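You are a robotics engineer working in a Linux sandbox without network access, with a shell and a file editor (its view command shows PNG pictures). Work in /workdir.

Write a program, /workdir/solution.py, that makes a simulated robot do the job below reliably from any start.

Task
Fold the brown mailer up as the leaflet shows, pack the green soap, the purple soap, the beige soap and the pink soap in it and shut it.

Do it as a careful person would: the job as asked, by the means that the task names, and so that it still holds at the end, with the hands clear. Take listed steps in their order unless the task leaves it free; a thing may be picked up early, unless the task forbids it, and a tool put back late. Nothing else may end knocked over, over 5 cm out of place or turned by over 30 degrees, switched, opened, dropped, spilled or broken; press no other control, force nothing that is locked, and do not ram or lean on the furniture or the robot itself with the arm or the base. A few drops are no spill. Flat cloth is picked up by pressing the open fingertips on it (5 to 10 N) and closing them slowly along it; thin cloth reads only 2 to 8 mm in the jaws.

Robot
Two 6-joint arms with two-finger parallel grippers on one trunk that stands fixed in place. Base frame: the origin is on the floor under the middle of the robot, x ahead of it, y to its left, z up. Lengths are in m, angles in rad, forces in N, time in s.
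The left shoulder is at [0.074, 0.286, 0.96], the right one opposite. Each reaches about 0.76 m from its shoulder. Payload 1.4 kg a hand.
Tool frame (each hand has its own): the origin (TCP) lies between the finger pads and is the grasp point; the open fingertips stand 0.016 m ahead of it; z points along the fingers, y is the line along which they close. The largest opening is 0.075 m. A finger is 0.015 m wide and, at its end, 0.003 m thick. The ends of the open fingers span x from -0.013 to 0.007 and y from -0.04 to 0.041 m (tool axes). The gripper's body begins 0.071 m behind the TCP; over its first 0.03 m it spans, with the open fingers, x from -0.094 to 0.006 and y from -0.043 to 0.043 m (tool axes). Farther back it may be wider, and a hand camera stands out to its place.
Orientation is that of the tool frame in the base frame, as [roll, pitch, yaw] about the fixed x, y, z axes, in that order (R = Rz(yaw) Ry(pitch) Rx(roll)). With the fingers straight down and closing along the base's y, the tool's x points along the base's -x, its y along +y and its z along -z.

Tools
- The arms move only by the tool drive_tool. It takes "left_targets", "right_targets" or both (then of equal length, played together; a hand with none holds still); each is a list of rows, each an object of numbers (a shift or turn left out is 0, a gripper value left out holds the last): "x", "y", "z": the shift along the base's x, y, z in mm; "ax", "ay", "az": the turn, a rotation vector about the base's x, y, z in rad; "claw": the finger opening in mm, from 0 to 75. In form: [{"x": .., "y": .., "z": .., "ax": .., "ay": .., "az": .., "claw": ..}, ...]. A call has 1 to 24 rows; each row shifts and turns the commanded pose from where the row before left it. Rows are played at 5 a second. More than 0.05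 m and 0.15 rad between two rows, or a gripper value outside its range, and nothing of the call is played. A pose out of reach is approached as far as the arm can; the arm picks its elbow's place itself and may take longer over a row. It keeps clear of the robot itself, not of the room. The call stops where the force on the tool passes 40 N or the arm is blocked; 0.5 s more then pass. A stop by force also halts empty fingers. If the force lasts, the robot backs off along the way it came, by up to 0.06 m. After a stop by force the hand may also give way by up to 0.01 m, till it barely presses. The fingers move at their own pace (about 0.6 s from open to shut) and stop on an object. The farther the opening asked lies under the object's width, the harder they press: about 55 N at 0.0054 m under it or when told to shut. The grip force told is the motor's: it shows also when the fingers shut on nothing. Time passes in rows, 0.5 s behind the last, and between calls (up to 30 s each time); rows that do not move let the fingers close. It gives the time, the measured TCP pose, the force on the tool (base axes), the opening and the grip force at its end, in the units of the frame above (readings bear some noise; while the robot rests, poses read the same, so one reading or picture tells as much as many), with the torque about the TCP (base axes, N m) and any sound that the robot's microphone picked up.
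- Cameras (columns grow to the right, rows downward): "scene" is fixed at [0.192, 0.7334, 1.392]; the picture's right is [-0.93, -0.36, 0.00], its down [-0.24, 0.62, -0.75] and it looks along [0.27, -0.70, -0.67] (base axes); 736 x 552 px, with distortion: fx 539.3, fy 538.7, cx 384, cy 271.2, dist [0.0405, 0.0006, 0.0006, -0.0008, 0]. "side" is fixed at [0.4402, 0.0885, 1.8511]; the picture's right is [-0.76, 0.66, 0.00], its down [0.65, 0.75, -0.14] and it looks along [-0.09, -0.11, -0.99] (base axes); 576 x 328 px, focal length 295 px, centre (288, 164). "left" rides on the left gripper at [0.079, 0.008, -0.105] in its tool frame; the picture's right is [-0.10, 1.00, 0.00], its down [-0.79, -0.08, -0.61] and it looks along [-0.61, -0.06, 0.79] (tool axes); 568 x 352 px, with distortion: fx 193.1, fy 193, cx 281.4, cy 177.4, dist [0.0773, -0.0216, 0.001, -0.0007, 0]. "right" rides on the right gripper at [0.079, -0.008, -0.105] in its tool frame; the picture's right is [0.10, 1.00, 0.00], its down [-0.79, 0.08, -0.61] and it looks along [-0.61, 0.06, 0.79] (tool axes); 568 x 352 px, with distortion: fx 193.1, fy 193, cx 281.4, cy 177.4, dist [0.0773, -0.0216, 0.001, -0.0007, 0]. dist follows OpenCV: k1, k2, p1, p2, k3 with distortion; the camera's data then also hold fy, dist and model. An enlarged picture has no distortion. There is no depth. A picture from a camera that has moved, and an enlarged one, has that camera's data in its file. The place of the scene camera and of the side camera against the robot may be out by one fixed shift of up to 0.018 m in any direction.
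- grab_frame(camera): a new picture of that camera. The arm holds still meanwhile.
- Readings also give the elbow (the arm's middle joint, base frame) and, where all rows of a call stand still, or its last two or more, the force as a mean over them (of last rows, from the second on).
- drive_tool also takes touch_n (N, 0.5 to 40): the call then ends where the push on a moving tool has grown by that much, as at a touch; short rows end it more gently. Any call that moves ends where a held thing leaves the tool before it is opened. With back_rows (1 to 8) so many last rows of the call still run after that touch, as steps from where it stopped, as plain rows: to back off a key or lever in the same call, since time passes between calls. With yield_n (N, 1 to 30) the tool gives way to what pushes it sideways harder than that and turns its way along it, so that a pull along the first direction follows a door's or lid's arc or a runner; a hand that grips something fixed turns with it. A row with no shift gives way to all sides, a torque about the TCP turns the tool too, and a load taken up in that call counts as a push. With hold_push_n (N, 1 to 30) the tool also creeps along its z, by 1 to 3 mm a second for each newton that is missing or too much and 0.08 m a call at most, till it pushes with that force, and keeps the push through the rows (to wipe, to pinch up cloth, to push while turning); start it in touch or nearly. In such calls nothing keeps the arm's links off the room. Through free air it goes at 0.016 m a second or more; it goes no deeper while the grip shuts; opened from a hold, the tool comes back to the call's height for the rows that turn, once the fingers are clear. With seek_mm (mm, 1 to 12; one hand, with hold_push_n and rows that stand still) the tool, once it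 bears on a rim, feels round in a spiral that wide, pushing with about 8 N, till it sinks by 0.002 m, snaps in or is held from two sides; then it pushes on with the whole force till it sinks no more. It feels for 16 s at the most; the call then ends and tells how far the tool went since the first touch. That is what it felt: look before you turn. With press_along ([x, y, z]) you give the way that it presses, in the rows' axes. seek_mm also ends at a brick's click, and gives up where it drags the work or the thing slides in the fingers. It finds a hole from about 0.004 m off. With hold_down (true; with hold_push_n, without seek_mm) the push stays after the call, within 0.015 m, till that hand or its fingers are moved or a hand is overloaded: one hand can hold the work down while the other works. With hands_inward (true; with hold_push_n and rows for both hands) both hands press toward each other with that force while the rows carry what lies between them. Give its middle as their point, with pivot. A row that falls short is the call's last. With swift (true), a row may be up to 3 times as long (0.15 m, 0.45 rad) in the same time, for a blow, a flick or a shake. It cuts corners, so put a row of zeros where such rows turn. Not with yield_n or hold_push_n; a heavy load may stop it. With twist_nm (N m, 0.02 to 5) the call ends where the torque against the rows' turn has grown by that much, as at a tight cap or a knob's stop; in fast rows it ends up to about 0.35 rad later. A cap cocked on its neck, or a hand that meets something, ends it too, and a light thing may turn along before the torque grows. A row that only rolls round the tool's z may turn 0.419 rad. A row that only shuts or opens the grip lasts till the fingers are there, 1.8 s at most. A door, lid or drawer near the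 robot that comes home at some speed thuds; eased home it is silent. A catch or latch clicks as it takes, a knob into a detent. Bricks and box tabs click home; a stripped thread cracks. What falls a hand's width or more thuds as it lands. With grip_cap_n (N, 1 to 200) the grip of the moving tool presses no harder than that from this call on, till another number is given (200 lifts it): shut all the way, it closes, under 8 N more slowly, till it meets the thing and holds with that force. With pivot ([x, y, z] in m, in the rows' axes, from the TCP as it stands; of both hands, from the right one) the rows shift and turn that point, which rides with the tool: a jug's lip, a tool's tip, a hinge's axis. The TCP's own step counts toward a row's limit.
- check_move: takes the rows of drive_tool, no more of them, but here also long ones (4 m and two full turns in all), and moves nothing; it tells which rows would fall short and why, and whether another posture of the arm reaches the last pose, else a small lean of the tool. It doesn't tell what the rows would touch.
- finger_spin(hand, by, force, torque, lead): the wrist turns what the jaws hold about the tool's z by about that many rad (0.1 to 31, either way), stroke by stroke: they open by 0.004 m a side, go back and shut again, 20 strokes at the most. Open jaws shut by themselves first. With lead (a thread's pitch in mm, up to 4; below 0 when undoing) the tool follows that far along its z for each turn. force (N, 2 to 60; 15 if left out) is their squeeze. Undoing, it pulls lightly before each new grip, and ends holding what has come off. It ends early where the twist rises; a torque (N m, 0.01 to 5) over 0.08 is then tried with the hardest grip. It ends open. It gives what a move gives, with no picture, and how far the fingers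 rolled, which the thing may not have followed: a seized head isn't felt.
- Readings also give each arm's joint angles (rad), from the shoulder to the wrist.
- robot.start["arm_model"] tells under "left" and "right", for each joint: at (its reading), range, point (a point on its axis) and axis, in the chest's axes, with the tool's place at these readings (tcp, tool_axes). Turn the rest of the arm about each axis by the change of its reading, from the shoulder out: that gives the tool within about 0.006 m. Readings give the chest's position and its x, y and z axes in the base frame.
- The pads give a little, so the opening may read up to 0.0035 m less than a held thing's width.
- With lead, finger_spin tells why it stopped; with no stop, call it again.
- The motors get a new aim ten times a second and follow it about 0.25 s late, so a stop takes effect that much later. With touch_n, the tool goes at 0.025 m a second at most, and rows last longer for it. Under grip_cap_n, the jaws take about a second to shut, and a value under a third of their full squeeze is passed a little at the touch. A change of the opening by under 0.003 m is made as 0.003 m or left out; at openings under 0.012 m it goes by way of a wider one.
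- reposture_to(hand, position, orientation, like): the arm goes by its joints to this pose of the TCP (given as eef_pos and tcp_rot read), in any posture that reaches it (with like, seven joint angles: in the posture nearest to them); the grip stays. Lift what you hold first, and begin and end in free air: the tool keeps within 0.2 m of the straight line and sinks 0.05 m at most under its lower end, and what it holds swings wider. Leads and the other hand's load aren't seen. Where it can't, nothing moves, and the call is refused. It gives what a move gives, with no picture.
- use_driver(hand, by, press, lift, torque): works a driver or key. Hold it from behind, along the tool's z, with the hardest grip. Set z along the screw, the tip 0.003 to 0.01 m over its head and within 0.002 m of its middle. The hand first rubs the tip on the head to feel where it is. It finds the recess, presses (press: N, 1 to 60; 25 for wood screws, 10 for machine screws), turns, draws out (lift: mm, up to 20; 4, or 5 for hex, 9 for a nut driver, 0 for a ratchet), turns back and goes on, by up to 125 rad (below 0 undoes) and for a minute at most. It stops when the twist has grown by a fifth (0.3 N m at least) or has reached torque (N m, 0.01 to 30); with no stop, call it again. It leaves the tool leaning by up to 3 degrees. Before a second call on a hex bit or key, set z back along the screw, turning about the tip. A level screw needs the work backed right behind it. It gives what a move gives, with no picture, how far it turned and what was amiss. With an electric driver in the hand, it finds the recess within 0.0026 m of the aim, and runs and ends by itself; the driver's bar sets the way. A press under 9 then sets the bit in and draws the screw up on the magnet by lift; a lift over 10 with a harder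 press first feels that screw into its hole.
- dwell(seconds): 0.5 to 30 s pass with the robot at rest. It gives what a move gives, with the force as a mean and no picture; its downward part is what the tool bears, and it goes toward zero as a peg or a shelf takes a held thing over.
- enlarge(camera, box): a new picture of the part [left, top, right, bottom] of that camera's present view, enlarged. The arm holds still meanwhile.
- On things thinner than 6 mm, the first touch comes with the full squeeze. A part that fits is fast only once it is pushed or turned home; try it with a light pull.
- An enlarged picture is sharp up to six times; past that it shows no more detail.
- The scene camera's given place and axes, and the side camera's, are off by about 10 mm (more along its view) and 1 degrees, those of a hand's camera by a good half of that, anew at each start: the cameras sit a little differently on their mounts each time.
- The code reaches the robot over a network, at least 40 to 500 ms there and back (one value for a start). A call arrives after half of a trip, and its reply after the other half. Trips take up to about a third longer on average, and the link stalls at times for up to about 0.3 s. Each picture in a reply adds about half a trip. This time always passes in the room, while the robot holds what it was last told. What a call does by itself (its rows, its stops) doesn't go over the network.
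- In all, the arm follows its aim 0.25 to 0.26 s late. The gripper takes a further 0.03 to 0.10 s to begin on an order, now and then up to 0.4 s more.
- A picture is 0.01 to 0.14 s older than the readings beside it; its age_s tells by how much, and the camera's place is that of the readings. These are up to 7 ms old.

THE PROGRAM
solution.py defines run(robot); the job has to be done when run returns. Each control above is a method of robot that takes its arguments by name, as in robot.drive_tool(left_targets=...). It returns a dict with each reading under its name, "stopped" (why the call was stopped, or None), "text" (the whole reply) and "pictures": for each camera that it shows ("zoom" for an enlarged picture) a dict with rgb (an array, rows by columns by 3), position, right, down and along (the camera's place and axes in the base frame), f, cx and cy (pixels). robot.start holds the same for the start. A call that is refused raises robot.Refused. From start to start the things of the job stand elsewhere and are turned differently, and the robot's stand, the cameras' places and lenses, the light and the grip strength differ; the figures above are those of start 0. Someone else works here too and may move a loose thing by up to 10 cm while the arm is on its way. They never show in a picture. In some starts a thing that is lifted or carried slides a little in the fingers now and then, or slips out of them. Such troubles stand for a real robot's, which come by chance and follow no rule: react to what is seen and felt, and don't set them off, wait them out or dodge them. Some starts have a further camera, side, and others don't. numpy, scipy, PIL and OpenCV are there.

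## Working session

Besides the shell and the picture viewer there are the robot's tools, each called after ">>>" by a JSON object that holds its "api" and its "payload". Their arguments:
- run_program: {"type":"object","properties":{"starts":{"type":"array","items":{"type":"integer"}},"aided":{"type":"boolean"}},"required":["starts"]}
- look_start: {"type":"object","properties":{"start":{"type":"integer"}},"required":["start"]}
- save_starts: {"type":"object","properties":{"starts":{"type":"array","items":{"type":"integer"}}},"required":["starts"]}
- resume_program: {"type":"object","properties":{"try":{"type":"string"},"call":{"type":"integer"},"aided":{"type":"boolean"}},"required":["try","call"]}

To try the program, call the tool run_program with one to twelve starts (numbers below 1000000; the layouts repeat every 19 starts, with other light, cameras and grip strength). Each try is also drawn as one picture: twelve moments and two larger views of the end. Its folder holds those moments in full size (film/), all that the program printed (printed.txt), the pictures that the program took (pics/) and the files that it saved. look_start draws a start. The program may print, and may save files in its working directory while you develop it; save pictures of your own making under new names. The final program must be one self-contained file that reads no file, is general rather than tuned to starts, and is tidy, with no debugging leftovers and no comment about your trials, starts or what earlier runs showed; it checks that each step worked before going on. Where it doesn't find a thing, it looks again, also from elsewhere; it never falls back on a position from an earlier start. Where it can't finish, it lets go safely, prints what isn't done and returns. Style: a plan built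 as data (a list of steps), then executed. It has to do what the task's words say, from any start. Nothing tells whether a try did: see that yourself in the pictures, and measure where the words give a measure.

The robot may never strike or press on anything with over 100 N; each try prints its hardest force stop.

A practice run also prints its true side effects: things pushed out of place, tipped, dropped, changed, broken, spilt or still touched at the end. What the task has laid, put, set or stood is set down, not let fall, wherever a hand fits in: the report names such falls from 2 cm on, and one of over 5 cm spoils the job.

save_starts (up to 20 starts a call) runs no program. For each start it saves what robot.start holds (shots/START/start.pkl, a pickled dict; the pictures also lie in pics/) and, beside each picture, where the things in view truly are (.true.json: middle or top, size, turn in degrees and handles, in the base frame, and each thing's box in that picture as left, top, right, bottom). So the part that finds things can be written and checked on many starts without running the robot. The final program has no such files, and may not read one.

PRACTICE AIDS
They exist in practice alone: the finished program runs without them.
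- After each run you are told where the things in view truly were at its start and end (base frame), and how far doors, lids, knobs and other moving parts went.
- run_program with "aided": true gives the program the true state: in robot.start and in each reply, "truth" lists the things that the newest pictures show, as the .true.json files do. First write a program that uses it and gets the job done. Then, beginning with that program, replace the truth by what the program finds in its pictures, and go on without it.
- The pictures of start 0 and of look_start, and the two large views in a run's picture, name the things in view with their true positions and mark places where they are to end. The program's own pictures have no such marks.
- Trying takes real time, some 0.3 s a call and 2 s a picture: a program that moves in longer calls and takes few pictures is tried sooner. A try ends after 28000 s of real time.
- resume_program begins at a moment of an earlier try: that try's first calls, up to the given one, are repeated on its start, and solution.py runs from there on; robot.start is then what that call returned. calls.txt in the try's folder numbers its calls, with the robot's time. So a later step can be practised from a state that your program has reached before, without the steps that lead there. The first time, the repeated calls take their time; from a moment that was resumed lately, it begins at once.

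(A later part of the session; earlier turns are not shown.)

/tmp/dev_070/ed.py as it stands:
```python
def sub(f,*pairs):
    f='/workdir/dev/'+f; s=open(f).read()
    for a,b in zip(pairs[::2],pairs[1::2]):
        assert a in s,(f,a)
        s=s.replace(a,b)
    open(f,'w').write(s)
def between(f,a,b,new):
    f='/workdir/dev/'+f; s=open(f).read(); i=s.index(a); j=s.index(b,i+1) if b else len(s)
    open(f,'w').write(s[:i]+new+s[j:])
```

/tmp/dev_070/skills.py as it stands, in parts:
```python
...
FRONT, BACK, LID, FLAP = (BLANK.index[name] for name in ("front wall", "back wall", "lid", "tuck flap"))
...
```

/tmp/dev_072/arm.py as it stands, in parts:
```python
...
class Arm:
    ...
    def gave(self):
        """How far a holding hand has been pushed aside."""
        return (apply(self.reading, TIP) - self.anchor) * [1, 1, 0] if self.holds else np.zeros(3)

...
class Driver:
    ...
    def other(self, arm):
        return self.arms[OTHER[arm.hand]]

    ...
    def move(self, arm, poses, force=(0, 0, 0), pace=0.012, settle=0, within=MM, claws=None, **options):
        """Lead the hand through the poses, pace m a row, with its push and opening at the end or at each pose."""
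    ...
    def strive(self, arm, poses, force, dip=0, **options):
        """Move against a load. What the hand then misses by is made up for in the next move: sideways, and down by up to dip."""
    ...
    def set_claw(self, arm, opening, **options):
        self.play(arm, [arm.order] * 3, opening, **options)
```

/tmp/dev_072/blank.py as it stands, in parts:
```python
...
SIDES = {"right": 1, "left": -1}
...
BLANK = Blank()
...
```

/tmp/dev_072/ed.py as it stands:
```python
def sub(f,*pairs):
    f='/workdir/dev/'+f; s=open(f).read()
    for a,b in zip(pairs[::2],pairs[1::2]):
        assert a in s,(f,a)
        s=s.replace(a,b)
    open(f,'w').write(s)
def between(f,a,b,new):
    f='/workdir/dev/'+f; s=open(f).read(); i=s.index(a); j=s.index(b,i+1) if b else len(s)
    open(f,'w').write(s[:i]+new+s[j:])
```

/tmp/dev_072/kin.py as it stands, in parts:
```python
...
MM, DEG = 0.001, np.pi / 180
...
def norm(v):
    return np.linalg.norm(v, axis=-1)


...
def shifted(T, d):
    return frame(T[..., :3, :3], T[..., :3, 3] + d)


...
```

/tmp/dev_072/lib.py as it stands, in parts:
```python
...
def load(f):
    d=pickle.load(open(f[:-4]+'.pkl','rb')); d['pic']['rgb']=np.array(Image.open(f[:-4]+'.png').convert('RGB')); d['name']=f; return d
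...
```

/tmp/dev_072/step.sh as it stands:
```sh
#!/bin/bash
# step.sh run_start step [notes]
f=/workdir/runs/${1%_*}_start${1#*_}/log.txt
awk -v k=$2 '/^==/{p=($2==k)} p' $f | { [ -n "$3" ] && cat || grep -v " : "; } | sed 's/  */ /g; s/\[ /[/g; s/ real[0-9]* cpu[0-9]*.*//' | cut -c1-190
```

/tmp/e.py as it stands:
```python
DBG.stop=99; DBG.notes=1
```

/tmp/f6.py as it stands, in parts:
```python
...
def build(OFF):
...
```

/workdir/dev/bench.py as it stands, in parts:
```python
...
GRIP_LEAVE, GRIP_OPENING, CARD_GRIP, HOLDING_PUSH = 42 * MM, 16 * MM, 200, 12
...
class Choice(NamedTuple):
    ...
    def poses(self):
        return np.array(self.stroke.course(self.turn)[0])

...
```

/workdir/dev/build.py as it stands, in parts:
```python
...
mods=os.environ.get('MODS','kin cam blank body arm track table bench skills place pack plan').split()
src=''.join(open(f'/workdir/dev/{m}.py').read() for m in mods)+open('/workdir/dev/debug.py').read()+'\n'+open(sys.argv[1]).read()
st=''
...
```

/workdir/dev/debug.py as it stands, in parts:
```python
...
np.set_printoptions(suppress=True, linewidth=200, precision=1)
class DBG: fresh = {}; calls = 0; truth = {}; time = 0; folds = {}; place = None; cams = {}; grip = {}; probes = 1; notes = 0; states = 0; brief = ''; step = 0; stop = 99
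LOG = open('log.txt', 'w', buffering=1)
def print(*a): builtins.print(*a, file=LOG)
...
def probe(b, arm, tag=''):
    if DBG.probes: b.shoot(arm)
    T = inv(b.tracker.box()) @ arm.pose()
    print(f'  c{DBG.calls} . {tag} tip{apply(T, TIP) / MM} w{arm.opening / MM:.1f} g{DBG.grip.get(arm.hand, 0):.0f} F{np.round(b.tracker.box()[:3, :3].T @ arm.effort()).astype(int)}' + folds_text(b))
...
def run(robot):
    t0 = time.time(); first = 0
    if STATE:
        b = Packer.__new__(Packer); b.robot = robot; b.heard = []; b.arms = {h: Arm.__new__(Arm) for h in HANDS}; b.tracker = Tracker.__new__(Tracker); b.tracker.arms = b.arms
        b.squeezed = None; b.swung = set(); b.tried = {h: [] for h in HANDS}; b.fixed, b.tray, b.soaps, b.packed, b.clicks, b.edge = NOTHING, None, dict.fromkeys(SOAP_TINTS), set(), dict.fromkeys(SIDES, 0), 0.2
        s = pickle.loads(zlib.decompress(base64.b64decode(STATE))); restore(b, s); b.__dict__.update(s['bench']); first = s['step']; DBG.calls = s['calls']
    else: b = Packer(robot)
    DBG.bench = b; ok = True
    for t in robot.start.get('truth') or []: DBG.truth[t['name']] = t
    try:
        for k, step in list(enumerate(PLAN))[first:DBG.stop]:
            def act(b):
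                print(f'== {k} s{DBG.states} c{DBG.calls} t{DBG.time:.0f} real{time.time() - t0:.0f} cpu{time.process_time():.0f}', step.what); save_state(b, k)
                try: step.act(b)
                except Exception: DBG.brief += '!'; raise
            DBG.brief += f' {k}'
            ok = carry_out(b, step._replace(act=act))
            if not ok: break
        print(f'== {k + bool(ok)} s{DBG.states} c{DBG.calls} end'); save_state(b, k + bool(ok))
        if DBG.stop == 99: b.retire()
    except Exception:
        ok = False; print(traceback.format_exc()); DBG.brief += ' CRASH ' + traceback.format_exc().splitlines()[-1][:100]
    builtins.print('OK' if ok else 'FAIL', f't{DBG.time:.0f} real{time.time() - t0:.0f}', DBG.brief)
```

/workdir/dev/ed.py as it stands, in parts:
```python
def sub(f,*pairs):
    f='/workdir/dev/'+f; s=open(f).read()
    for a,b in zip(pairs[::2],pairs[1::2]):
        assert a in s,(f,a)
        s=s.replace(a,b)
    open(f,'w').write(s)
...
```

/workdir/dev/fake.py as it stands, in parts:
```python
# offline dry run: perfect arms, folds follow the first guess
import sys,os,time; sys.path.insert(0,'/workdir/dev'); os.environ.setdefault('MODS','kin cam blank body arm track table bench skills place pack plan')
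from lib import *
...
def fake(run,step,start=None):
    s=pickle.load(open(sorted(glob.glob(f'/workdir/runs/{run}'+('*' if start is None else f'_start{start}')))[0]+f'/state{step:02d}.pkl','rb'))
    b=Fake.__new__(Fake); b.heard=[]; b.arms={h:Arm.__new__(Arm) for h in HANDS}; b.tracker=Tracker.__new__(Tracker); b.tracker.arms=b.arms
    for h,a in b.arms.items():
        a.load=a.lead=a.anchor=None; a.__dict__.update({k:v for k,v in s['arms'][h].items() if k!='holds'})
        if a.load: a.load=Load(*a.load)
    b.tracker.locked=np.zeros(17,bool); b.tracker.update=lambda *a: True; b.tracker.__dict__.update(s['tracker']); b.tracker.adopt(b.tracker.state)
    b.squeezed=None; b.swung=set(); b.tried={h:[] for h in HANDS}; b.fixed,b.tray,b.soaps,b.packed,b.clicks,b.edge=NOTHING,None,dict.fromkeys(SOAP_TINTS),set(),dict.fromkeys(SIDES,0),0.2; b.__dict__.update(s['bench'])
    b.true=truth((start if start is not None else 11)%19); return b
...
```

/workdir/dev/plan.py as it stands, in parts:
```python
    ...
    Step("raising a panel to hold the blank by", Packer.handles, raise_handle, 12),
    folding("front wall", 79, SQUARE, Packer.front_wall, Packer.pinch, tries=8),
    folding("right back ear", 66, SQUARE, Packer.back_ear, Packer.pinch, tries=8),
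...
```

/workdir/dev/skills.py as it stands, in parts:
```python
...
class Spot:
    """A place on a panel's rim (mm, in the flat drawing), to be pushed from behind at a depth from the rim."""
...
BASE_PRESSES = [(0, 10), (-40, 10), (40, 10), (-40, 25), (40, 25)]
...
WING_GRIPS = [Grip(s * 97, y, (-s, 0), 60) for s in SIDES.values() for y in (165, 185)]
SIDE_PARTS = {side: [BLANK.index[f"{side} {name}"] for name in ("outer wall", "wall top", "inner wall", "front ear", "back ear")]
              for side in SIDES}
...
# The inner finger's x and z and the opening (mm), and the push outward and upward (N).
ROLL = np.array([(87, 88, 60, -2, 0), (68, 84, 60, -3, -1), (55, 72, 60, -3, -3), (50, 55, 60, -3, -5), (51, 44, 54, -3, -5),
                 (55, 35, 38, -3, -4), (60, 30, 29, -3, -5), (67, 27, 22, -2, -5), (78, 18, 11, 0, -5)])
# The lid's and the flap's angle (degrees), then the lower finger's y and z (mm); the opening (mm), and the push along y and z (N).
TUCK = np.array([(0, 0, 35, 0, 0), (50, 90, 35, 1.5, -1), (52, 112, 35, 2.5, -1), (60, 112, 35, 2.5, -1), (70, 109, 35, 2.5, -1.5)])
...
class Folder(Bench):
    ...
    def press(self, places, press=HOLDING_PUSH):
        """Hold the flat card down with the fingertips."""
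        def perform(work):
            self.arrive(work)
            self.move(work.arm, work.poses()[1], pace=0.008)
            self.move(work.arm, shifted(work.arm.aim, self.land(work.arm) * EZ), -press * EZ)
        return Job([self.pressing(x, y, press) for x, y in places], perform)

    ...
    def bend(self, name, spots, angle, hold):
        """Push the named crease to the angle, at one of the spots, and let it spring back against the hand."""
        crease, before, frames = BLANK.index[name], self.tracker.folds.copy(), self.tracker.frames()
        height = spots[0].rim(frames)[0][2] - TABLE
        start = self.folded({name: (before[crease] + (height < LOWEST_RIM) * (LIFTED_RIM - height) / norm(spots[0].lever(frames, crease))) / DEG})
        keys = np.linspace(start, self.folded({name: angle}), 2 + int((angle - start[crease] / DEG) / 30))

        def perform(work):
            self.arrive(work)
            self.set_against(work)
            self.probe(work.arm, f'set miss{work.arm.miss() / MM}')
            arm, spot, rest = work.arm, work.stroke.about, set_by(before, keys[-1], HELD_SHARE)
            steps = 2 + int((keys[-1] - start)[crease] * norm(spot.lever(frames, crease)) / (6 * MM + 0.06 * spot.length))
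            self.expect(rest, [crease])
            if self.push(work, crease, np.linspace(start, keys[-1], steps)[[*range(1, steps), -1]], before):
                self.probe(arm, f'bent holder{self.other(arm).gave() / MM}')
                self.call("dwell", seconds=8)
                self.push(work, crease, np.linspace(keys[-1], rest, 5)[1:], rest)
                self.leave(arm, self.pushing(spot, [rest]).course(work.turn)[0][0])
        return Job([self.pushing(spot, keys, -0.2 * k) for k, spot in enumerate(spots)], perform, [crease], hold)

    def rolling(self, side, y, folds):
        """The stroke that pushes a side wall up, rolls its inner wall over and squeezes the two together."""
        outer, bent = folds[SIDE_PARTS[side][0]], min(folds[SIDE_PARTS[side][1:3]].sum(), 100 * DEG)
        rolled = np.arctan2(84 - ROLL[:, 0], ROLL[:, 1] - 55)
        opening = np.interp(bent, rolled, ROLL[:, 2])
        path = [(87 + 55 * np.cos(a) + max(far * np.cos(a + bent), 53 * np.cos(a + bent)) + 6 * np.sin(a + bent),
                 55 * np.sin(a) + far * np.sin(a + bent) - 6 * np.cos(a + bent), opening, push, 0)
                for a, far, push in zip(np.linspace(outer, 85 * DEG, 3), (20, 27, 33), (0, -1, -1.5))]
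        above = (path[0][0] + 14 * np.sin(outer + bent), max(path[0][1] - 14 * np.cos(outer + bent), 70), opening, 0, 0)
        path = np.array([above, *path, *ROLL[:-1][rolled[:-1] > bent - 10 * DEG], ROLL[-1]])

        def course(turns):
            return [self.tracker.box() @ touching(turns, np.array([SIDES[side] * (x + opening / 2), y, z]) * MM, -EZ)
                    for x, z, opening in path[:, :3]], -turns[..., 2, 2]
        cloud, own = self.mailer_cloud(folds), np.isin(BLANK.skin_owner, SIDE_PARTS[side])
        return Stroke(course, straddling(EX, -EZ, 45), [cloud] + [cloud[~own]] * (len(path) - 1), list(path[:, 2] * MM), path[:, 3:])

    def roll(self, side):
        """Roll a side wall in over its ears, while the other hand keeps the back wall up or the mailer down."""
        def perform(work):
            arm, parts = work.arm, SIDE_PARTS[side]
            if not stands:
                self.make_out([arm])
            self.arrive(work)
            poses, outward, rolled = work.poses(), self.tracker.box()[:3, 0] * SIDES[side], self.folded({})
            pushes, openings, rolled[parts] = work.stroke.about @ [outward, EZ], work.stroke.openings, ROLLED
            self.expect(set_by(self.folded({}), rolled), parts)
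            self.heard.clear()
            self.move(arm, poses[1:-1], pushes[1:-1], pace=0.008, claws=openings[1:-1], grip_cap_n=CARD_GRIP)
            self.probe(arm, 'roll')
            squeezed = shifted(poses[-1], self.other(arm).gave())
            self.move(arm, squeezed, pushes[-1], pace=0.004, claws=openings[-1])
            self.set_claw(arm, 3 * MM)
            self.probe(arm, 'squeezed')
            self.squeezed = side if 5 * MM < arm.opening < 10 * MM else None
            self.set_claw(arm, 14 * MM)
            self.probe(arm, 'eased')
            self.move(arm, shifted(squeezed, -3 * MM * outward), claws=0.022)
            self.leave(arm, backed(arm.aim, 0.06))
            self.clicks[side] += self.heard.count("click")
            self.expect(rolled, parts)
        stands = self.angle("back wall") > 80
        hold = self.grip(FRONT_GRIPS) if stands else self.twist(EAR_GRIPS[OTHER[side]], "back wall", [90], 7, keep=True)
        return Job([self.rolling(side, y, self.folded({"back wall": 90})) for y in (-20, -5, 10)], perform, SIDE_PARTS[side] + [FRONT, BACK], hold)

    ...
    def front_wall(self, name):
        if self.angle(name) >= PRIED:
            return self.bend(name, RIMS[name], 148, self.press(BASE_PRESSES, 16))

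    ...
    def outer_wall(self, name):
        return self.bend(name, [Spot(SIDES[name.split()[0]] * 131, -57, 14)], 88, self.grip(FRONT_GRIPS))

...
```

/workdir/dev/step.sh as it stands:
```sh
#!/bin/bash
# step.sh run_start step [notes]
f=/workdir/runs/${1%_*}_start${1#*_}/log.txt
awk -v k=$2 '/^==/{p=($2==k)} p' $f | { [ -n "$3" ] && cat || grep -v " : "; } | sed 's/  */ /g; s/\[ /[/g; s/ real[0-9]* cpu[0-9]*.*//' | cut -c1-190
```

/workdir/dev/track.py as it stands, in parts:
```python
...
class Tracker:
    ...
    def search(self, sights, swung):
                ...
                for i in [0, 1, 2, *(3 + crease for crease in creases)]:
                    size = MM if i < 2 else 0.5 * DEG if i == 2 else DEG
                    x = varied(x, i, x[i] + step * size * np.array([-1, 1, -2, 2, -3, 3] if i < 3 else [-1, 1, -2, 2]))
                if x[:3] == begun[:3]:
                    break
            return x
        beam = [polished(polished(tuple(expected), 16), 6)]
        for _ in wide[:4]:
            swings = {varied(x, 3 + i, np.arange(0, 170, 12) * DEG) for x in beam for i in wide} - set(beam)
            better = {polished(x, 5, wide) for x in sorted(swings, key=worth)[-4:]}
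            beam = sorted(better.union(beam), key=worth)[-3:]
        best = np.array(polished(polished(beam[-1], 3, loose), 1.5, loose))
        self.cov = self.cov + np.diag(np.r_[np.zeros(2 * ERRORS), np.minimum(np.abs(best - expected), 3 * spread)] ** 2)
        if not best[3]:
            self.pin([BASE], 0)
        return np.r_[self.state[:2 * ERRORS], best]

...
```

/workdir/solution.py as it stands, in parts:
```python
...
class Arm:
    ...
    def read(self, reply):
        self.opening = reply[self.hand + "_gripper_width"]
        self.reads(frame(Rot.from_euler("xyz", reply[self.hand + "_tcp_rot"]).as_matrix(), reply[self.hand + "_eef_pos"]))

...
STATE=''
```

```bash
cd /workdir; dev/step.sh 074_0 10 | head -34; echo; dev/step.sh 074_1 10 | head -30
```

```text
== 10 s17 c631 t1046
 c631 roll at[421 92 -101] r s2.6 z[0 4 -9] x[0 -9 -4] | hold l s1.5 z[1 1 -10] x[0 -10 -1]
 c634 look l 0.94 d2.4
 c646 . twisted tip[-86. 29.9 32.7] w1.5 g55 F[1 13 -18] bw=90(90) low=51(39) M(416,88,0,-101,0)
 c648 survey 0.91 d0.7
 c650 look r 0.90 d3.6
 c655 . roll tip[69.3 -20.1 33.6] w20.6 g4 F[-1 1 -3] rfe=84(92) row=50(90) rwtT=42(49) riw=49(103) lbe=85(90) M(415,95,0,-105,0)
 c658 . squeezed tip[76.7 -15.7 33.3] w6.9 g47 F[0 3 -14] rbe=89(90) rwtT=42(55) riw=49(124)
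 c660 . eased tip[77. -14.5 14.5] w14.0 g0 F[2 1 -7] M(418,94,0,-103,0)
 c670 survey 0.52 d0.2 fw=77(82) rbe=90(87) rfe=90 row=90 rwtT=84(32) riw=96(68) lbe=85(85)
 c673 survey 0.82 d13.0 fw=80(82) bw=47 rbe=92(87) rfe=90(86) row=54(52) rwtT=111(32) riw=107(68) low=38(40)
== 10 s18 c673 t1119
 c673 roll at[423 97 -104] r s2.7 z[0 7 -7] x[0 -7 -7] | hold l s1.3 z[1 2 -10] x[0 -10 -3]
 c675 look l 0.75 d4.6
 c686 . twisted tip[-86.7 26.8 32.5] w1.5 g55 F[1 -5 -3] bw=90(87) M(415,97,0,-105,0)
 c688 survey 0.88 d4.0
 c690 look r 0.47 d0.2
 c693 . roll tip[49.8 5.6 40.9] w21.8 g0 F[1 0 -4] rfe=90(90) row=53(46) rwtT=111(38) riw=106(84)
 c696 . squeezed tip[69.9 7.3 21.7] w3.0 g0 F[2 2 -6] rfe=90(73) row=53(10) rwtT=111(31) riw=106(68) lfe=84(85)
 c698 . eased tip[71.4 8.6 21.2] w13.8 g0 F[2 2 -5] rfe=90(64) row=53(6)
 c708 survey 0.77 d0.0 rbe=90(75) row=90 rwtT=84(30) riw=96(66) lfe=84(81) M(413,94,0,-106,0)
 c711 survey 0.83 d7.1 fw=83(83) bw=45 rbe=76(75) rfe=90(69) row=88(22) rwtT=174(30) riw=99(66)
== 10 s19 c711 t1179
 c711 roll at[420 97 -106] r s2.8 z[0 6 -8] x[0 -8 -6] | hold l s0.6 z[1 2 -10] x[0 -10 -2]
 c713 look l 0.84 d2.9
 c724 . twisted tip[-86.1 26.6 33.5] w1.5 g55 F[1 11 -19] bw=90(89)
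 c726 survey 0.93 d1.6 low=41(40)
 c728 look r 0.55 d0.2
 c732 . roll tip[68.4 -8.1 24.9] w22.2 g0 F[0 0 0] row=88(13)
 c735 . squeezed tip[82. -6.1 16.5] w2.1 g0 F[1 1 -2] rfe=89(52)
 c737 . eased tip[81.6 -5.8 16.7] w14.1 g0 F[1 1 -1] rfe=89(49)
 c747 survey 0.84 d0.0 fw=83(78) rbe=90(75) rwtT=84(31) riw=96(68)
 c750 survey 0.81 d1.7 fw=79(78) bw=45 rbe=76(75) rfe=7(69) row=93(22) rwtT=170(31) riw=100(68)
== 10 s20 c750 t1243

== 10 s14 c553 t982
 c553 carry at[423 124 -107] r s3.0 z[-2 1 -10] x[10 0 -2] 
 c555 look r 0.82 d1.5
 c563 . carried miss[-1.2 -3.4 0.8] tip[139.7 -36.4 29.3] w2.2 g51 F[0 0 -1] M(411,61,0,-87,0)
 c571 survey 0.94 d2.2
 c571 roll at[403 59 -87] r s2.9 z[0 6 -8] x[0 -8 -6] | hold l s1.5 z[0 1 -10] x[0 -10 -1]
 c573 look l 0.94 d0.9
 c584 . twisted tip[-81.9 31. 33.6] w1.5 g51 F[0 0 -6] bw=90(90) lbe=90(91)
 c586 survey 0.97 d5.4
 c588 look r 0.87 d0.3
 c592 . roll tip[69.1 -7. 29.2] w22.2 g1 F[-3 3 -10] rbe=87(90) rfe=84(92) row=48(90) rwtT=42(101) riw=49(52) lbe=89(96) M(407,71,0,-92,0)
 c595 . squeezed tip[71.1 -7.1 28.1] w15.6 g51 F[0 6 -12] rwtT=42(90) riw=49(73)
 c597 . eased tip[71.1 -6.9 28. ] w16.1 g13 F[0 6 -11]
 c606 survey 0.90 d16.2 bw=48 rbe=90(85) rfe=90(84) row=53(52) rwtT=103(54) riw=109(39) low=45(45) M(404,70,0,-93,0)
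== 10 s15 c606 t1078
 c606 roll at[396 67 -93] r s2.8 z[0 4 -9] x[0 -9 -4] | hold l s1.6 z[0 3 -10] x[0 -10 -3]
 c608 look l 0.87 d1.5 lbe=89(88)
 c620 . twisted tip[-82.8 34.8 36.5] w1.5 g51 F[-1 -4 -3] bw=90(89) lbe=89(92) M(403,73,0,-96,0)
 c621 survey 0.84 d0.0
 c623 survey 0.75 d0.2
 c625 survey 0.88 d8.7 rwtT=98 riw=105(39)
 c627 look r 0.82 d0.5 rwtT=98(54)
 c631 . roll tip[64.8 -16.9 54.7] w22.2 g0 F[-5 6 -19] rbe=89(89) rfe=90(132) row=52(77) rwtT=98(80) riw=105(32) lfe=80(88)
 c634 . squeezed tip[71.9 -16.4 54.3] w3.7 g2 F[-5 7 -26]
 c636 . eased tip[67. -16.8 54.6] w13.9 g0 F[-5 7 -25]
 c646 survey 0.89 d1.7 bw=47 rbe=88(85) rfe=89(84) row=52(51) rwtT=67(54) riw=105(39) lfe=80(83)
== 10 s16 c646 t1142
 c646 roll at[394 72 -96] r s2.0 z[0 4 -9] x[0 -9 -4] | hold l s0.8 z[0 2 -10] x[0 -10 -2]
 c648 look l 0.82 d1.3 lbe=89(88)
 c659 . twisted tip[-83.1 29. 36.1] w1.5 g51 F[-1 -5 -2] bw=90(88)
```

```bash
cd /workdir; dev/step.sh 074_11 9 | head -22; echo; dev/step.sh 074_5 8 | head -24; echo; dev/step.sh 074_13 8 | head -8; for k in 6 7; do dev/step.sh 074_13 $k; done
```

```text
== 9 s13 c482 t863
 c482 bend at[397 52 -90] l s-0.4 z[0 6 -8] x[-9 3 2] | hold r s2.5 z[-5 1 -8] x[8 0 -5]
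 c485 look r 0.91 d2.9
 c493 look l 0.90 d0.9 M(391,50,0,-91,0)
 c503 . set miss[-1.4 -0.6 -3.5] tip[-130.4 -55. 7.9] w0.0 g44 F[1 -3 5] M(396,52,0,-91,0)
 c511 . bent holder[3.1 1. -0. ] tip[-111.3 -45.3 38.5] w0.0 g44 F[-1 2 -4] low=51(-0)
 c526 survey 0.92 d8.2 low=1(0)
== 9 s14 c526 t950
 c526 bend at[402 53 -91] l s1.4 z[2 5 -8] x[10 -1 2] | hold r s2.9 z[-3 1 -9] x[10 0 -3]
 c529 look r 0.88 d2.4
 c536 look l 0.95 d2.7
 c547 . set miss[-3.2 2.3 -3.6] tip[-135.6 -56.2 7.5] w0.0 g44 F[-3 -3 2]
 c555 . bent holder[1. -1.5 -0. ] tip[-95. -40.8 43.4] w0.0 g44 F[-3 -4 4] low=51(1)
 c569 survey 0.92 d2.9 low=1(1)
== 9 s15 c569 t1030
 c569 bend at[400 52 -90] l s0.7 z[2 5 -8] x[10 -1 2] | hold r s2.2 z[-3 1 -9] x[10 0 -3]
 c572 look r 0.89 d2.6
 c579 look l 0.95 d0.9
 c590 . set miss[-4.8 2.1 -5.3] tip[-135. -58. 5.6] w0.0 g40 F[1 1 -4]
 c598 . bent holder[1.6 -3.8 -0. ] tip[-92.9 -37.3 47.1] w0.0 g41 F[-1 -1 1] lfe=81(84) low=51(-0)
 c612 survey 0.92 d4.2 lfe=80(77) low=1(0) M(394,49,0,-91,0)
== 9 s16 c612 t1110

== 8 s11 c404 t851
 c404 bend at[480 145 -62] r s2.0 z[3 7 -7] x[-10 1 -3] | hold l s1.3 z[8 0 -6] x[-6 0 -8]
 c407 look l 0.66 d0.3
 c414 look r 0.89 d3.8 rfe=79(79)
 c425 . set miss[-4.6 -3.6 -7.5] tip[131.2 -57.7 3.2] w0.0 g38 F[0 -5 5] M(479,150,0,-62,0)
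 c433 . bent holder[-2.7 -0. 0. ] tip[94.6 -54.3 38.6] w0.0 g39 F[1 -7 6] row=51(0)
 c447 survey 0.91 d2.1 row=1(0)
== 8 s12 c447 t946
 c447 bend at[480 149 -62] r s1.4 z[3 7 -7] x[-10 1 -3] | hold l s1.3 z[6 0 -8] x[-8 0 -6]
 c450 look l 0.76 d0.9
 c457 look r 0.71 d47.7 M(519,122,0,-61,0)
folding the right outer wall: the mailer isn't where it was
 c465 survey 0.90 d2.7
== 8 s13 c465 t991
 c465 bend at[522 123 -61] r s1.3 z[0 7 -7] x[-9 -3 -3] | hold l s3.0 z[1 0 -10] x[-10 0 -1]
 c468 look l 0.78 d0.6
 c475 look r 0.84 d0.9
 c486 . set miss[-5.4 -5.4 -9. ] tip[131.2 -57. 3.1] w0.0 g34 F[1 -4 4] row=0(14)
 c494 . bent holder[-0.7 -2.9 -0. ] tip[97.1 -42.6 43.7] w0.0 g34 F[1 -7 6] row=51(10) M(522,126,0,-59,0)
 c508 survey 0.90 d2.5 row=10(10) M(521,122,0,-60,0)
== 8 s14 c508 t1081
 c508 bend at[522 122 -60] r s1.2 z[3 7 -7] x[-8 -2 -5] | hold l s2.3 z[5 0 -8] x[-8 0 -5]
 c511 look l 0.67 d0.1
 c518 look r 0.80 d2.8

== 8 s13 c458 t874
 c458 bend at[438 151 -100] r s0.9 z[-5 5 -7] x[8 5 -3] | hold l s3.0 z[2 0 -10] x[10 0 2]
 c460 look l 0.89 d1.0
 c469 look r 0.79 d1.5
 c479 . set miss[-3.3 -4.6 -8.3] tip[135.4 -54. 2.2] w0.0 g42 F[-4 4 -3] rfe=84(-15) low=0(5) M(448,148,8,-100,5)
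 c487 . bent holder[10.8 3.9 0. ] tip[80.3 -38.3 24.9] w0.0 g42 F[-5 5 1] rfe=84(28) row=51(2) low=0(2) M(460,160,3,-96,2)
 c498 survey 0.85 d12.3 fw=90 row=5(2) M(457,159,1,-100,0)
== 8 s14 c498 t950
== 6 s11 c344 t680
 c344 carry at[455 212 -28] l s3.1 z[0 -1 -10] x[-10 0 0] 
 c347 look l 0.77 d0.4
 c357 . carried miss[-0.6 -2.9 -0.7] tip[-49. -54.2 27.9] w2.0 g55 F[1 -1 6] bw=40(34) M(442,149,1,-99,1)
 c365 survey 0.82 d0.2
 c368 survey 0.83 d4.0 bw=34
 c368 bend at[434 147 -99] r s4.0 z[-6 0 -8] x[-6 -7 4] | hold l s3.1 z[2 -1 -10] x[10 0 2]
 c370 look l 0.88 d0.6
 c378 look r 0.92 d1.1
 c383 . set miss[0.3 0.5 0.1] tip[120.3 -62.4 31.9] w0.0 g39 F[-1 0 0]
 c395 . bent holder[0.4 -0.2 -0. ] tip[62.6 -31.5 28.6] w0.0 g39 F[1 0 -1] rfe=84(-33)
 c408 survey 0.83 d0.2
 c412 survey 0.90 d2.7
== 7 s12 c412 t803
 c412 bend at[435 149 -99] l s4.1 z[6 0 -8] x[7 4 5] | hold r s3.0 z[-3 0 -9] x[10 0 -3]
 c414 look r 0.73 d1.8
 c422 look l 0.89 d1.0
 c428 . set miss[0.7 0.1 1.1] tip[-118.9 -63.6 33.6] w0.0 g42 F[2 1 -1]
 c441 . bent holder[-0.1 0.1 0. ] tip[-62. -27.5 32.3] w0.0 g43 F[-1 1 -1] lfe=84(-33)
 c455 survey 0.84 d0.4 M(446,153,0,-100,0)
 c458 survey 0.86 d3.0
```

```bash
cd /workdir; for r in 068 069 070 071 072; do for d in runs/${r}_start*; do echo -n "$(basename $d) "; grep -h " bent \| roll tip" $d/log.txt | grep -o " bent \| roll \|[rl]ow=[-0-9]*([-0-9]*)\|[rl]wtT=[-0-9]*([-0-9]*)\|[rl]iw=[-0-9]*([-0-9]*)" | sed 's/=[-0-9]*(/=/; s/)//' | tr '\n' ' ' | sed 's/\( bent  \)\+/ |b /g; s/ roll  / |R /g' | cut -c1-260; echo; done; done 2>/dev/null | grep "ow="
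```

```text
070_start13  |b row=83 rwtT=6 riw=5  |R row=84 rwtT=8 riw=8  |R row=90 rwtT=16 riw=81  |R riw=134  |R  |R rwtT=21 riw=100  |R row=51  |R  |R  |R row=8  |R  |R  |R  |R  |R row=12  |R row=1 
071_start11  |b row=77 rwtT=20 
072_start0  |b row=80 rwtT=13 riw=7  |R row=89 rwtT=89 riw=76  |R  |R  |R  |R 
072_start1  |b row=58 rwtT=47 riw=10  |b row=28  |b row=69 rwtT=37 riw=5  |b row=53 rwtT=48 riw=10  |b row=67 rwtT=37 riw=5 
072_start10  |b row=82 rwtT=7 riw=6  |R row=89 rwtT=85 riw=81  |R  |b low=0 lwtT=18  |b low=0  |b low=2 lwtT=21  |b low=3  |b low=3 
072_start13  |b row=82 rwtT=7 riw=6  |R row=90 rwtT=29 riw=124  |R row=45 rwtT=36 riw=82  |R row=64 riw=85  |R row=54 rwtT=38 riw=82  |R row=61 riw=86 
072_start2  |b row=74 rwtT=22 riw=10  |R row=90 rwtT=96 riw=65  |R  |b low=79 lwtT=21 liw=7  |R low=89 lwtT=82 liw=84  |R  |b 
072_start5  |b row=83  |R row=90 rwtT=89 riw=74  |R  |R  |R  |R 
```

```bash
cd /workdir; dev/step.sh 074_13 1 1 | grep -v "look\|pinch\|  up" | cut -c1-150 | tail -42; dev/step.sh 074_5 1 | tail -14 | cut -c1-170;  dev/step.sh 074_0 3 | tail -14 | cut -c1-170
```

```text
== 1 s1 c26 t35
 c38 . up tip[-56.4 -68.2 14.3] w51.5 g0 F[0 0 -20]
 c45 survey 0.98 d7.3
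== 1 s2 c45 t76
 c60 . up tip[-54.6 -71.6 15. ] w56.6 g6 F[0 -1 -20] fw=0(43)
 c68 survey 0.98 d0.6 fw=17(18)
== 1 s3 c68 t131
 c68 bend at[475 268 -96] r s2.7 z[-7 3 -7] x[4 9 0] | hold l s2.3 z[0 0 -10] x[0 -10 0]
 c88 . set miss[-0.8 2.5 1.9] tip[21.1 -109.7 3.6] w0.0 g42 F[-7 5 -6]
 c89 : miss[-1.4 -4.7 -6. ] lead[0. 0. 0.]
 c90 : miss[0.1 -11.8 -11.8] lead[0.8 2.8 0. ]
 c91 : miss[-4.7 -5.8 -2. ] lead[0.8 9.9 0. ]
 c92 : miss[-2.1 24.1 15.6] lead[3.6 13.4 0. ]
 c100 survey 0.98 d7.9 fw=52(52) M(489,270,0,-97,0)
== 1 s4 c100 t190
 c100 bend at[482 270 -97] r s3.2 z[-6 6 -5] x[8 5 -3] | hold l s1.7 z[0 0 -10] x[-3 -10 0]
 c117 . set miss[-0.4 0.8 1.1] tip[22.5 -83.5 23.5] w0.0 g43 F[-2 2 -3]
 c118 : miss[1.9 1. -3.5] lead[0. 0. 0.]
 c119 : miss[2.3 3.2 -1.4] lead[-1.2 -0.6 0. ]
 c120 : miss[2.2 7. 3.4] lead[-2.5 -2.5 0. ]
 c121 : miss[0.3 0.8 1.5] lead[-3.9 -6.7 -2. ]
 c122 : miss[5.8 3.8 -5.5] lead[-4. -7.2 -2.9]
 c123 : miss[4.7 0.9 -6.2] lead[-7.5 -9.5 0. ]
 c124 : miss[4.7 -1.2 -6.8] lead[-10.4 -10.1 0. ]
 c125 : miss[4.1 -8. -6.4] lead[-13.2 -9.4 0. ]
 c126 : miss[4. -5.3 -8.2] lead[-15.7 -4.6 0. ]
 c127 . bent holder[0.4 -0. -0. ] tip[27.1 -32. 16.5] w0.0 g42 F[-10 12 -12] fw=90(148) rfe=-0(-28) lfe=0(-28)
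 c129 : miss[-1.3 7.9 -10.4] lead[-18.1 -1.4 0. ]
 c130 : miss[-2. 13.4 -10.1] lead[-17.3 -6.1 0. ]
 c137 survey 0.92 d1.9 fw=93(93) rfe=-0(-33) lfe=0(-33)
 c47 look l 0.94 d2.1
 c54 look r 0.83 d3.4
 c62 . set miss[0.6 1.6 1.6] tip[54.6 -100.9 5.9] w0.0 g37 F[1 1 0]
 !! c72 stopped: stopped in row 3 (right hand): the force on the tool passed its limit at 40 N (the readings are from after the
 [('l', array([481.3, 214.1, 745.5]), [-0.4, 0.3, 0.6]), ('r', array([406.1, 115.6, 747.9]), [-0.9, 0.7, 0.6])]
raising a panel to hold the blank by: stopped in row 3 (right hand): the force on the tool passed its limit at 40 N (the readings are from after the stop); the commanded 
 c85 survey 0.98 d57.3 fw=42 M(470,177,0,-82,0)
== 1 s3 c85 t166
 c85 bend at[471 178 -82] r s3.7 z[-5 5 -7] x[8 5 -3] | hold l s2.5 z[1 -2 -10] x[5 -8 3]
 c87 look l 0.96 d1.7
 c94 look r 0.75 d2.1
 c97 . set miss[-0.5 1.3 0.3] tip[23.4 -90. 14.4] w0.0 g36 F[-3 4 -6]
 c107 . bent holder[0.9 -0.2 0. ] tip[25.9 -25.4 22.7] w0.0 g37 F[-4 8 -14] fw=90(148) rfe=0(-28) lfe=0(-27)
 c120 survey 0.97 d3.1 rfe=-16 lfe=0(-16)
 c150 bend at[343 81 -88] r s3.4 z[-4 4 -8] x[-4 -9 -2] | hold l s3.1 z[2 -1 -10] x[9 -2 3]
 c152 look l 0.91 d1.0
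 c159 look r 0.93 d1.1
 !! c165 stopped: stopped in row 2 (right hand): the force on the tool passed its limit at 40 N (the readings are from after the
 [('l', array([385.5, 125.3, 745.5]), [0.2, 1.0, 0.9]), ('r', array([429.1, -52.4, 745.3]), [-1.7, -0.1, -0.5])]
folding the right back ear: stopped in row 2 (right hand): the force on the tool passed its limit at 40 N (the readings are from after the stop); the commanded pose is no
 c176 survey 0.97 d5.7 M(336,81,0,-87,0)
== 3 s6 c176 t282
 c176 bend at[345 85 -87] r s3.4 z[-5 2 -8] x[-1 -10 -2] | hold l s3.1 z[0 0 -10] x[5 -9 0]
 c178 look l 0.93 d1.0
 c184 look r 0.91 d2.0
 c189 . set miss[-0.9 -0.1 0.1] tip[131.4 76.4 3.4] w0.0 g37 F[-2 1 -4]
 c202 . bent holder[0.1 0.4 -0. ] tip[54. 76.4 23.4] w0.0 g37 F[-2 0 -3] rbe=86(146)
 c214 survey 0.97 d2.1 rbe=89(87)
```

```bash
cd /workdir; cat > /tmp/p.py <<'EOF'
import sys; sys.path.insert(0,'/workdir/dev')
from ed import *
between('skills.py','ROLL = np.array','# The lid','''ROLL = np.array([(90, 69, 60, -3, 0), (81, 68, 60, -5, -1), (74, 63, 60, -5, -3), (69, 55, 60, -3, -6), (62, 49, 58, -3, -6), (52, 42, 52, -2, -4),
                 (55, 34, 40, -1, -4), (60, 24, 31, -1, -4), (66, 9, 24, 0, -4), (80, 14, 8, 0, 0)])
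''')
between('skills.py','''        path = [(87 + 55''','''        above = (path''','''        path = [(87 + 55 * np.cos(a) + max(20 * np.cos(a + bent), 53 * np.cos(a + bent)) + 6 * np.sin(a + bent),
                 55 * np.sin(a) + 20 * np.sin(a + bent) - 6 * np.cos(a + bent), opening, push, 0)
                for a, push in zip(np.linspace(outer, 85 * DEG, 3), (0, -1, -1.5))]
''')
between('skills.py','''            self.move(arm, poses[1:-1], pushes''','''            self.squeezed = side if''','''            self.move(arm, poses[1:4], pushes[1:4], pace=0.008, grip_cap_n=CARD_GRIP)
            for pose, push, opening in list(zip(poses, pushes, openings))[4:-1]:
                self.strive(arm, pose, push, 6 * MM, claws=opening)
                self.probe(arm, f'roll {self.other(arm).gave() / MM}')
            squeezed = shifted(poses[-1], self.other(arm).gave())
            self.move(arm, squeezed, pace=0.008, claws=openings[-1])
            self.set_claw(arm, 3 * MM)
            self.probe(arm, 'squeezed')
''')
sub('skills.py','in path[:, :3]], -turns[..., 2, 2]','in path[:, :3]], y / 60 - turns[..., 2, 2]',
'"back wall", [90], 7, keep=True)','"back wall", [90], 10, keep=True)',
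'[Spot(SIDES[name.split()[0]] * 131, -57, 14)], 88,','[Spot(SIDES[name.split()[0]] * 195.3, y, 54) for y in (-45, -10)], 88,',
'RIMS[name], 148, self.press(BASE_PRESSES, 16))','RIMS[name], 146, self.press(BASE_PRESSES, 16))',
'perform, [crease], hold)','perform, [crease, *FRONT_EARS * (crease == FRONT)], hold)',
'SIDE_PARTS = {','FRONT_EARS = [BLANK.index[f"{side} front ear"] for side in SIDES]\nSIDE_PARTS = {')
sub('track.py','np.arange(0, 170, 12) * DEG','np.arange(-36 * ("ear" in BLANK.names[i]), 170, 12) * DEG')
sub('plan.py','"front wall", 79','"front wall", 78')
sub('debug.py',"first = s['step'];","first = DBG.first or s['step'];","class DBG: fresh","class DBG: first = 0; fresh")
EOF
python3 /tmp/p.py; grep "^== [89]" runs/072_start13/log.txt | head -4; echo "DBG.first=10; DBG.stop=11; DBG.notes=0; PLAN[10]=PLAN[10]._replace(tries=2)" > /tmp/e.py; timeout 400 dev/dryall.sh 0 13
```

```text
== 8 s13 c482 t883 real1270 cpu46 folding the right outer wall
== 9 s14 c533 t956 real1414 cpu49 rolling the right wall in
== 9 s15 c611 t1092 real1654 cpu60 rolling the right wall in
== 9 s16 c646 t1158 real1750 cpu65 rolling the right wall in
L0: 1Pb 2 3C(36,8,-84)Pb 4PB 5Ht 6b 7B 8b 9B 10C(40,4,-94)r 11R 12c(42,8,-44)t 13t 14t 15t 16C(42,4,-84)b 17B 18B 19C(42,8,-34)S 20t ok
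L13: 1Pb 2C(44,21,-86)Pb 3 4PB 5C(48,19,-26)TT 6C(46,15,-116)b 7B 8b 9B 10r 11R 12c(46,11,-56)t 13t 14tt 15tt 16b 17C(44,11,-86)B 18B 19C(46,11,-56)S 20t ok
```

```bash
cd /workdir; cat > dev/build.py <<'EOF'
import sys,glob,pickle,base64,zlib,ast,os,re
# build.py exp.py [run state]...
mods=os.environ.get('MODS','kin cam blank body arm track table bench skills place pack plan').split()
src=''.join(open(f'/workdir/dev/{m}.py').read() for m in mods)+open('/workdir/dev/debug.py').read()+'\n'+open(sys.argv[1]).read()
st={}
for run,k in zip(sys.argv[2::2],sys.argv[3::2]):
    d='/workdir/runs/'+run.replace('_','_start') if 'start' not in run else '/workdir/runs/'+run
    raw=open(f'{d}/state{int(k):02d}.pkl','rb').read(); call=pickle.loads(raw)['calls']
    t=[float(l.split()[1]) for l in open(d+'/calls.txt') if l.split()[0]==str(call)][0]
    st[t]=base64.b64encode(zlib.compress(raw)).decode()
    print('resume',os.path.basename(d),'call',call,'t',t)
src+=f'\nSTATES={st!r}\n'; ast.parse(src); open('/workdir/solution.py','w').write(src)
EOF
python3 - <<'EOF'
import sys; sys.path.insert(0,'/workdir/dev')
from ed import *
sub('debug.py',"    if STATE:\n","    if STATES:\n        STATE = STATES[min(STATES, key=lambda t: abs(t - robot.start.get('time', 0)))]\n")
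EOF
head -3 runs/074_start0/calls.txt; python3 dev/build.py /tmp/e.py 072_13 14 074_0 17 074_1 14; ls runs/074_start0/c063*; python3 -c "
import pickle;print(pickle.load(open('/workdir/runs/074_start0/c0631_right.pkl','rb'))['r'].keys())" 2>&1 | tail -1
```

```text
1 0.8 s reposture_to
2 1.6 s reposture_to
3 3.9 s drive_tool
resume 072_start13 call 533 t 956.8
resume 074_start0 call 631 t 1046.3
resume 074_start1 call 553 t 982.9
runs/074_start0/c0630_left.pkl
runs/074_start0/c0631_right.pkl
runs/074_start0/c0634_left.pkl
dict_keys(['stopped', 'text', 'taken'])
```

```bash
cd /workdir; python3 -c "
import pickle;print(pickle.load(open('/workdir/runs/074_start0/c0631_right.pkl','rb'))['r'])" | cut -c1-400; sed -i "s/robot.start.get('time', 0)/robot.start.get('time', robot.start.get('taken'))/" dev/debug.py; python3 dev/build.py /tmp/e.py 072_13 14 074_0 17 074_1 14
```

```text
{'stopped': None, 'text': 'taken', 'taken': ''}
resume 072_start13 call 533 t 956.8
resume 074_start0 call 631 t 1046.3
resume 074_start1 call 553 t 982.9
```

```bash
cd /workdir; python3 - <<'EOF'
import sys; sys.path.insert(0,'/workdir/dev')
from ed import *
sub('debug.py',"STATE = STATES[min(STATES, key=lambda t: abs(t - robot.start.get('time', robot.start.get('taken'))))]","""def off(st):
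            arms = pickle.loads(zlib.decompress(base64.b64decode(st)))['arms']
            return min([norm((a['reading'] @ a['told_mount'])[:3, 3] - robot.start['pictures'][h]['position']) for h, a in arms.items() if h in robot.start.get('pictures', {})] + [norm(a['reading'][:3, 3] - robot.start[h + '_eef_pos']) for h, a in arms.items() if h + '_eef_pos' in robot.start])
        STATE = min(STATES.values(), key=off)""")
EOF
python3 dev/build.py /tmp/e.py 072_13 14 074_0 17 074_1 14
```

```text
resume 072_start13 call 533 t 956.8
resume 074_start0 call 631 t 1046.3
resume 074_start1 call 553 t 982.9
```

>>> {"api": "resume_program", "payload": {"try": "072_start13", "call": 533, "aided": true}}

```text
start 13: the program ran to its end; ended at 1140 s after 107 calls; force stops 0; side effects: none; picture: runs/075_start13/film.png
truly, at the start (base frame, m): brown mailer middle [0.482, 0.269, 0.741], turned -96.0 degrees; green soap middle [0.527, -0.05, 0.754], turned -55.0 degrees; brown mailer inside top [0.486, 0.268, 0.742], turned -96.0 degrees; purple soap middle [0.577, -0.11, 0.754], turned -52.0 degrees; beige soap middle [0.583, -0.004, 0.754], turned -49.0 degrees; pink soap middle [0.633, -0.064, 0.754], turned -46.0 degrees; brown mailer right front ear middle [0.39, 0.169, 0.741], turned to -0.0 degrees (shut 90.0, open 0.0); brown mailer front wall middle [0.401, 0.278, 0.741], turned to 0.0 degrees (shut 90.0, open 0.0); brown mailer right outer wall middle [0.47, 0.156, 0.741], turned to -0.0 degrees (shut 90.0, open 0.0); brown mailer right wall top middle [0.467, 0.127, 0.741], turned to 0.0 degrees (shut 90.0, open 0.0); brown mailer right inner wall middle [0.463, 0.098, 0.741], turned to 0.0 degrees (shut 90.0, open 0.0); brown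 mailer left front ear middle [0.414, 0.386, 0.741], turned to -0.0 degrees (shut 90.0, open 0.0); brown mailer right back ear middle [0.551, 0.151, 0.741], turned to 0.0 degrees (shut 90.0, open 0.0); brown mailer back wall middle [0.564, 0.259, 0.741], turned to -0.0 degrees (shut 90.0, open 0.0); brown mailer left outer wall middle [0.495, 0.381, 0.741], turned to -0.0 degrees (shut 90.0, open 0.0); brown mailer left wall top middle [0.498, 0.41, 0.741], turned to 0.0 degrees (shut 90.0, open 0.0)
truly, at the end (base frame, m): brown mailer middle [0.466, 0.171, 0.741], turned -99.0 degrees; green soap middle [0.527, -0.05, 0.754], turned -55.0 degrees; brown mailer inside top [0.47, 0.17, 0.742], turned -99.0 degrees; purple soap middle [0.577, -0.11, 0.754], turned -52.0 degrees; beige soap middle [0.583, -0.004, 0.754], turned -49.0 degrees; pink soap middle [0.633, -0.064, 0.754], turned -46.0 degrees; brown mailer right inner wall middle [0.447, 0.05, 0.788], turned to 63.2 degrees (shut 90.0, open 0.0); brown mailer left front ear middle [0.445, 0.265, 0.769], turned to 76.7 degrees (shut 90.0, open 0.0); brown mailer right back ear middle [0.508, 0.076, 0.776], turned to 82.0 degrees (shut 90.0, open 0.0); brown mailer right lid wing middle [0.581, 0.054, 0.819], turned to 0.1 degrees (shut 90.0, open 0.0); brown mailer right front ear middle [0.417, 0.089, 0.769], turned to 78.1 degrees (shut 90.0, open 0.0); brown mailer right wall top middle [0.444, 0.036, 0.764], turned to 41.0 degrees (shut 90.0, open 0.0); brown mailer left wall top middle [0.489, 0.312, 0.742], turned to -0.0 degrees (shut 90.0, open 0.0); brown mailer left inner wall middle [0.494, 0.34, 0.742], turned to -0.0 degrees (shut 90.0, open 0.0); brown mailer left outer wall middle [0.485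, 0.283, 0.741], turned to 0.4 degrees (shut 90.0, open 0.0); brown mailer right outer wall middle [0.448, 0.061, 0.752], turned to 23.0 degrees (shut 90.0, open 0.0)
truly, parts that move: brown mailer right front ear turns from 90 (shut) to 0 (open) degrees: -0 at the start, -27.8 to 139.7 on the way, 78.1 at the end; brown mailer front wall turns from 90 (shut) to 0 (open) degrees: 0 at the start, 0 to 148.2 on the way, 82.1 at the end; brown mailer right outer wall turns from 90 (shut) to 0 (open) degrees: -0 at the start, -0 to 90.5 on the way, 23 at the end; brown mailer right wall top turns from 90 (shut) to 0 (open) degrees: 0 at the start, 0 to 75.8 on the way, 41 at the end; brown mailer right inner wall turns from 90 (shut) to 0 (open) degrees: 0 at the start, 0 to 110.2 on the way, 63.2 at the end; brown mailer left front ear turns from 90 (shut) to 0 (open) degrees: -0 at the start, -27.7 to 142 on the way, 76.7 at the end; brown mailer right back ear turns from 90 (shut) to 0 (open) degrees: 0 at the start, 0 to 142.3 on the way, 82 at the end; brown mailer back wall turns from 90 (shut) to 0 (open) degrees: -0 at the start, -0.1 to 90.6 on the way, 45.6 at the end
FAIL t1140 real301  10rr
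```

```bash
cd /workdir; d=$(ls -d runs/* | tail -1); echo $d; sed 's/  */ /g; s/\[ /[/g' $d/log.txt | cut -c1-170 | head -60
```

```text
runs/075_start13
== 10 s0 c533 t0 real0 cpu2 rolling the right wall in
 c533 roll at[437 154 -103] r s2.9 z[0 7 -7] x[0 -7 -7] | hold l s1.3 z[1 1 -10] x[-1 -10 -1]
 c536 look l 0.94 d2.5 fw=78(78) bw=38(38) rbe=83 rfe=72 row=44 lbe=82(80) lfe=76(77) M(445,156,0,-103,0)
 c548 . twisted tip[-89.6 35.5 31.5] w1.6 g55 F[-2 -3 -7] bw=90(90) lbe=82(76) M(460,149,1,-98,1)
 c551 survey 0.93 d23.0
 c553 look r 0.82 d2.9
 c558 . roll [-0.9 5.3 0. ] tip[83.6 9.7 81.4] w60.5 g0 F[-2 0 -1] rbe=84(90) rfe=72(92) row=45(90) rwtT=42(39) riw=49(12) M(460,156,0,-97,0)
 c560 . roll [-1. 5.3 0. ] tip[84.1 7.9 69.3] w60.5 g0 F[-2 2 -5] rwtT=42(53)
 c562 . roll [-1. 5.3 0. ] tip[89.6 6. 55.5] w60.5 g0 F[0 2 -7] rfe=72(98) rwtT=42(76) riw=49(16)
 c564 . roll [-1.1 5.4 0. ] tip[80. 8.6 52.9] w57.7 g0 F[1 -1 -5] riw=49(21)
 c566 . roll [-1.2 5.4 0. ] tip[72.9 6.4 42.3] w51.9 g1 F[2 -1 -2] rfe=72(89) row=45(87) riw=49(44)
 c568 . roll [-1.2 5.4 0. ] tip[78. 5.7 31.8] w40.2 g0 F[1 1 -3] riw=49(73)
 c570 . roll [-1.4 5.3 0. ] tip[77.4 6.3 20.4] w30.4 g1 F[3 -1 -1] rwtT=42(72) riw=49(88)
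 c572 . roll [-1.4 5.3 0. ] tip[81.2 4.4 4.4] w23.8 g0 F[1 2 -2] riw=49(103)
 c575 . squeezed tip[80.3 4.7 9.8] w7.0 g55 F[3 -3 8] row=45(90) riw=49(110)
 c577 . eased tip[78.2 5.8 15.2] w14.0 g0 F[2 -3 7] rwtT=42(67) riw=49(106)
 c587 survey 0.95 d13.9 fw=82 bw=47 rbe=88(84) rfe=89(81) row=52(51) rwtT=68(41) riw=97(61) M(455,160,0,-100,0)
== 10 s1 c587 t1044 real146 cpu9 rolling the right wall in
 c587 roll at[447 157 -100] r s2.8 z[0 7 -7] x[0 -7 -7] | hold l s1.5 z[1 2 -10] x[-1 -10 -3]
 c590 look l 0.77 d2.3 rwtT=64 lbe=83(80)
 c602 . twisted tip[-87.5 30.4 32.3] w1.6 g55 F[-1 8 -17] bw=90(90) M(462,157,1,-98,1)
 c605 survey 0.81 d0.2
 c607 survey 0.76 d0.0
 c610 survey 0.87 d18.4 M(466,157,1,-97,1)
 c612 look r 0.80 d1.4 rwtT=64(40)
 c617 . roll [3.3 1.5 0. ] tip[93.1 6.1 38.2] w58.9 g1 F[-2 -1 -3] rfe=89(71) row=51(22) rwtT=64(54) riw=96(72)
 c619 . roll [4.1 3.4 0. ] tip[95.7 8.9 34.7] w51.5 g2 F[-4 1 -3] row=51(20) M(468,160,0,-97,0)
 c621 . roll [5.5 10.1 0. ] tip[69.9 7.3 20.2] w39.8 g1 F[-2 1 -4] rbe=90(89) rfe=89(89) row=51(12) rwtT=64(67) riw=96(102) M(471,169,0,-96,0)
 c623 . roll [5.5 10.1 0. ] tip[60. 13.4 12.9] w30.8 g0 F[0 1 -2] row=51(20) rwtT=64(70) riw=96(109)
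 c625 . roll [5.5 10. 0. ] tip[59.6 15.2 6.3] w24.2 g0 F[0 2 0] rbe=90(94) rfe=89(93) rwtT=64(66)
 c628 . squeezed tip[71. 18.4 22.8] w3.1 g0 F[1 0 2] rbe=90(92) row=51(14) rwtT=64(52) riw=96(85)
 c630 . eased tip[70.5 18.8 23.5] w14.0 g0 F[1 0 2] rbe=90(86) rfe=89(86) row=51(10)
 c640 survey 0.89 d13.3 bw=46 rbe=83(82) rfe=89(78) row=18(23) rwtT=74(41) riw=96(63) M(466,171,0,-99,0)
== 10 s2 c640 end
```

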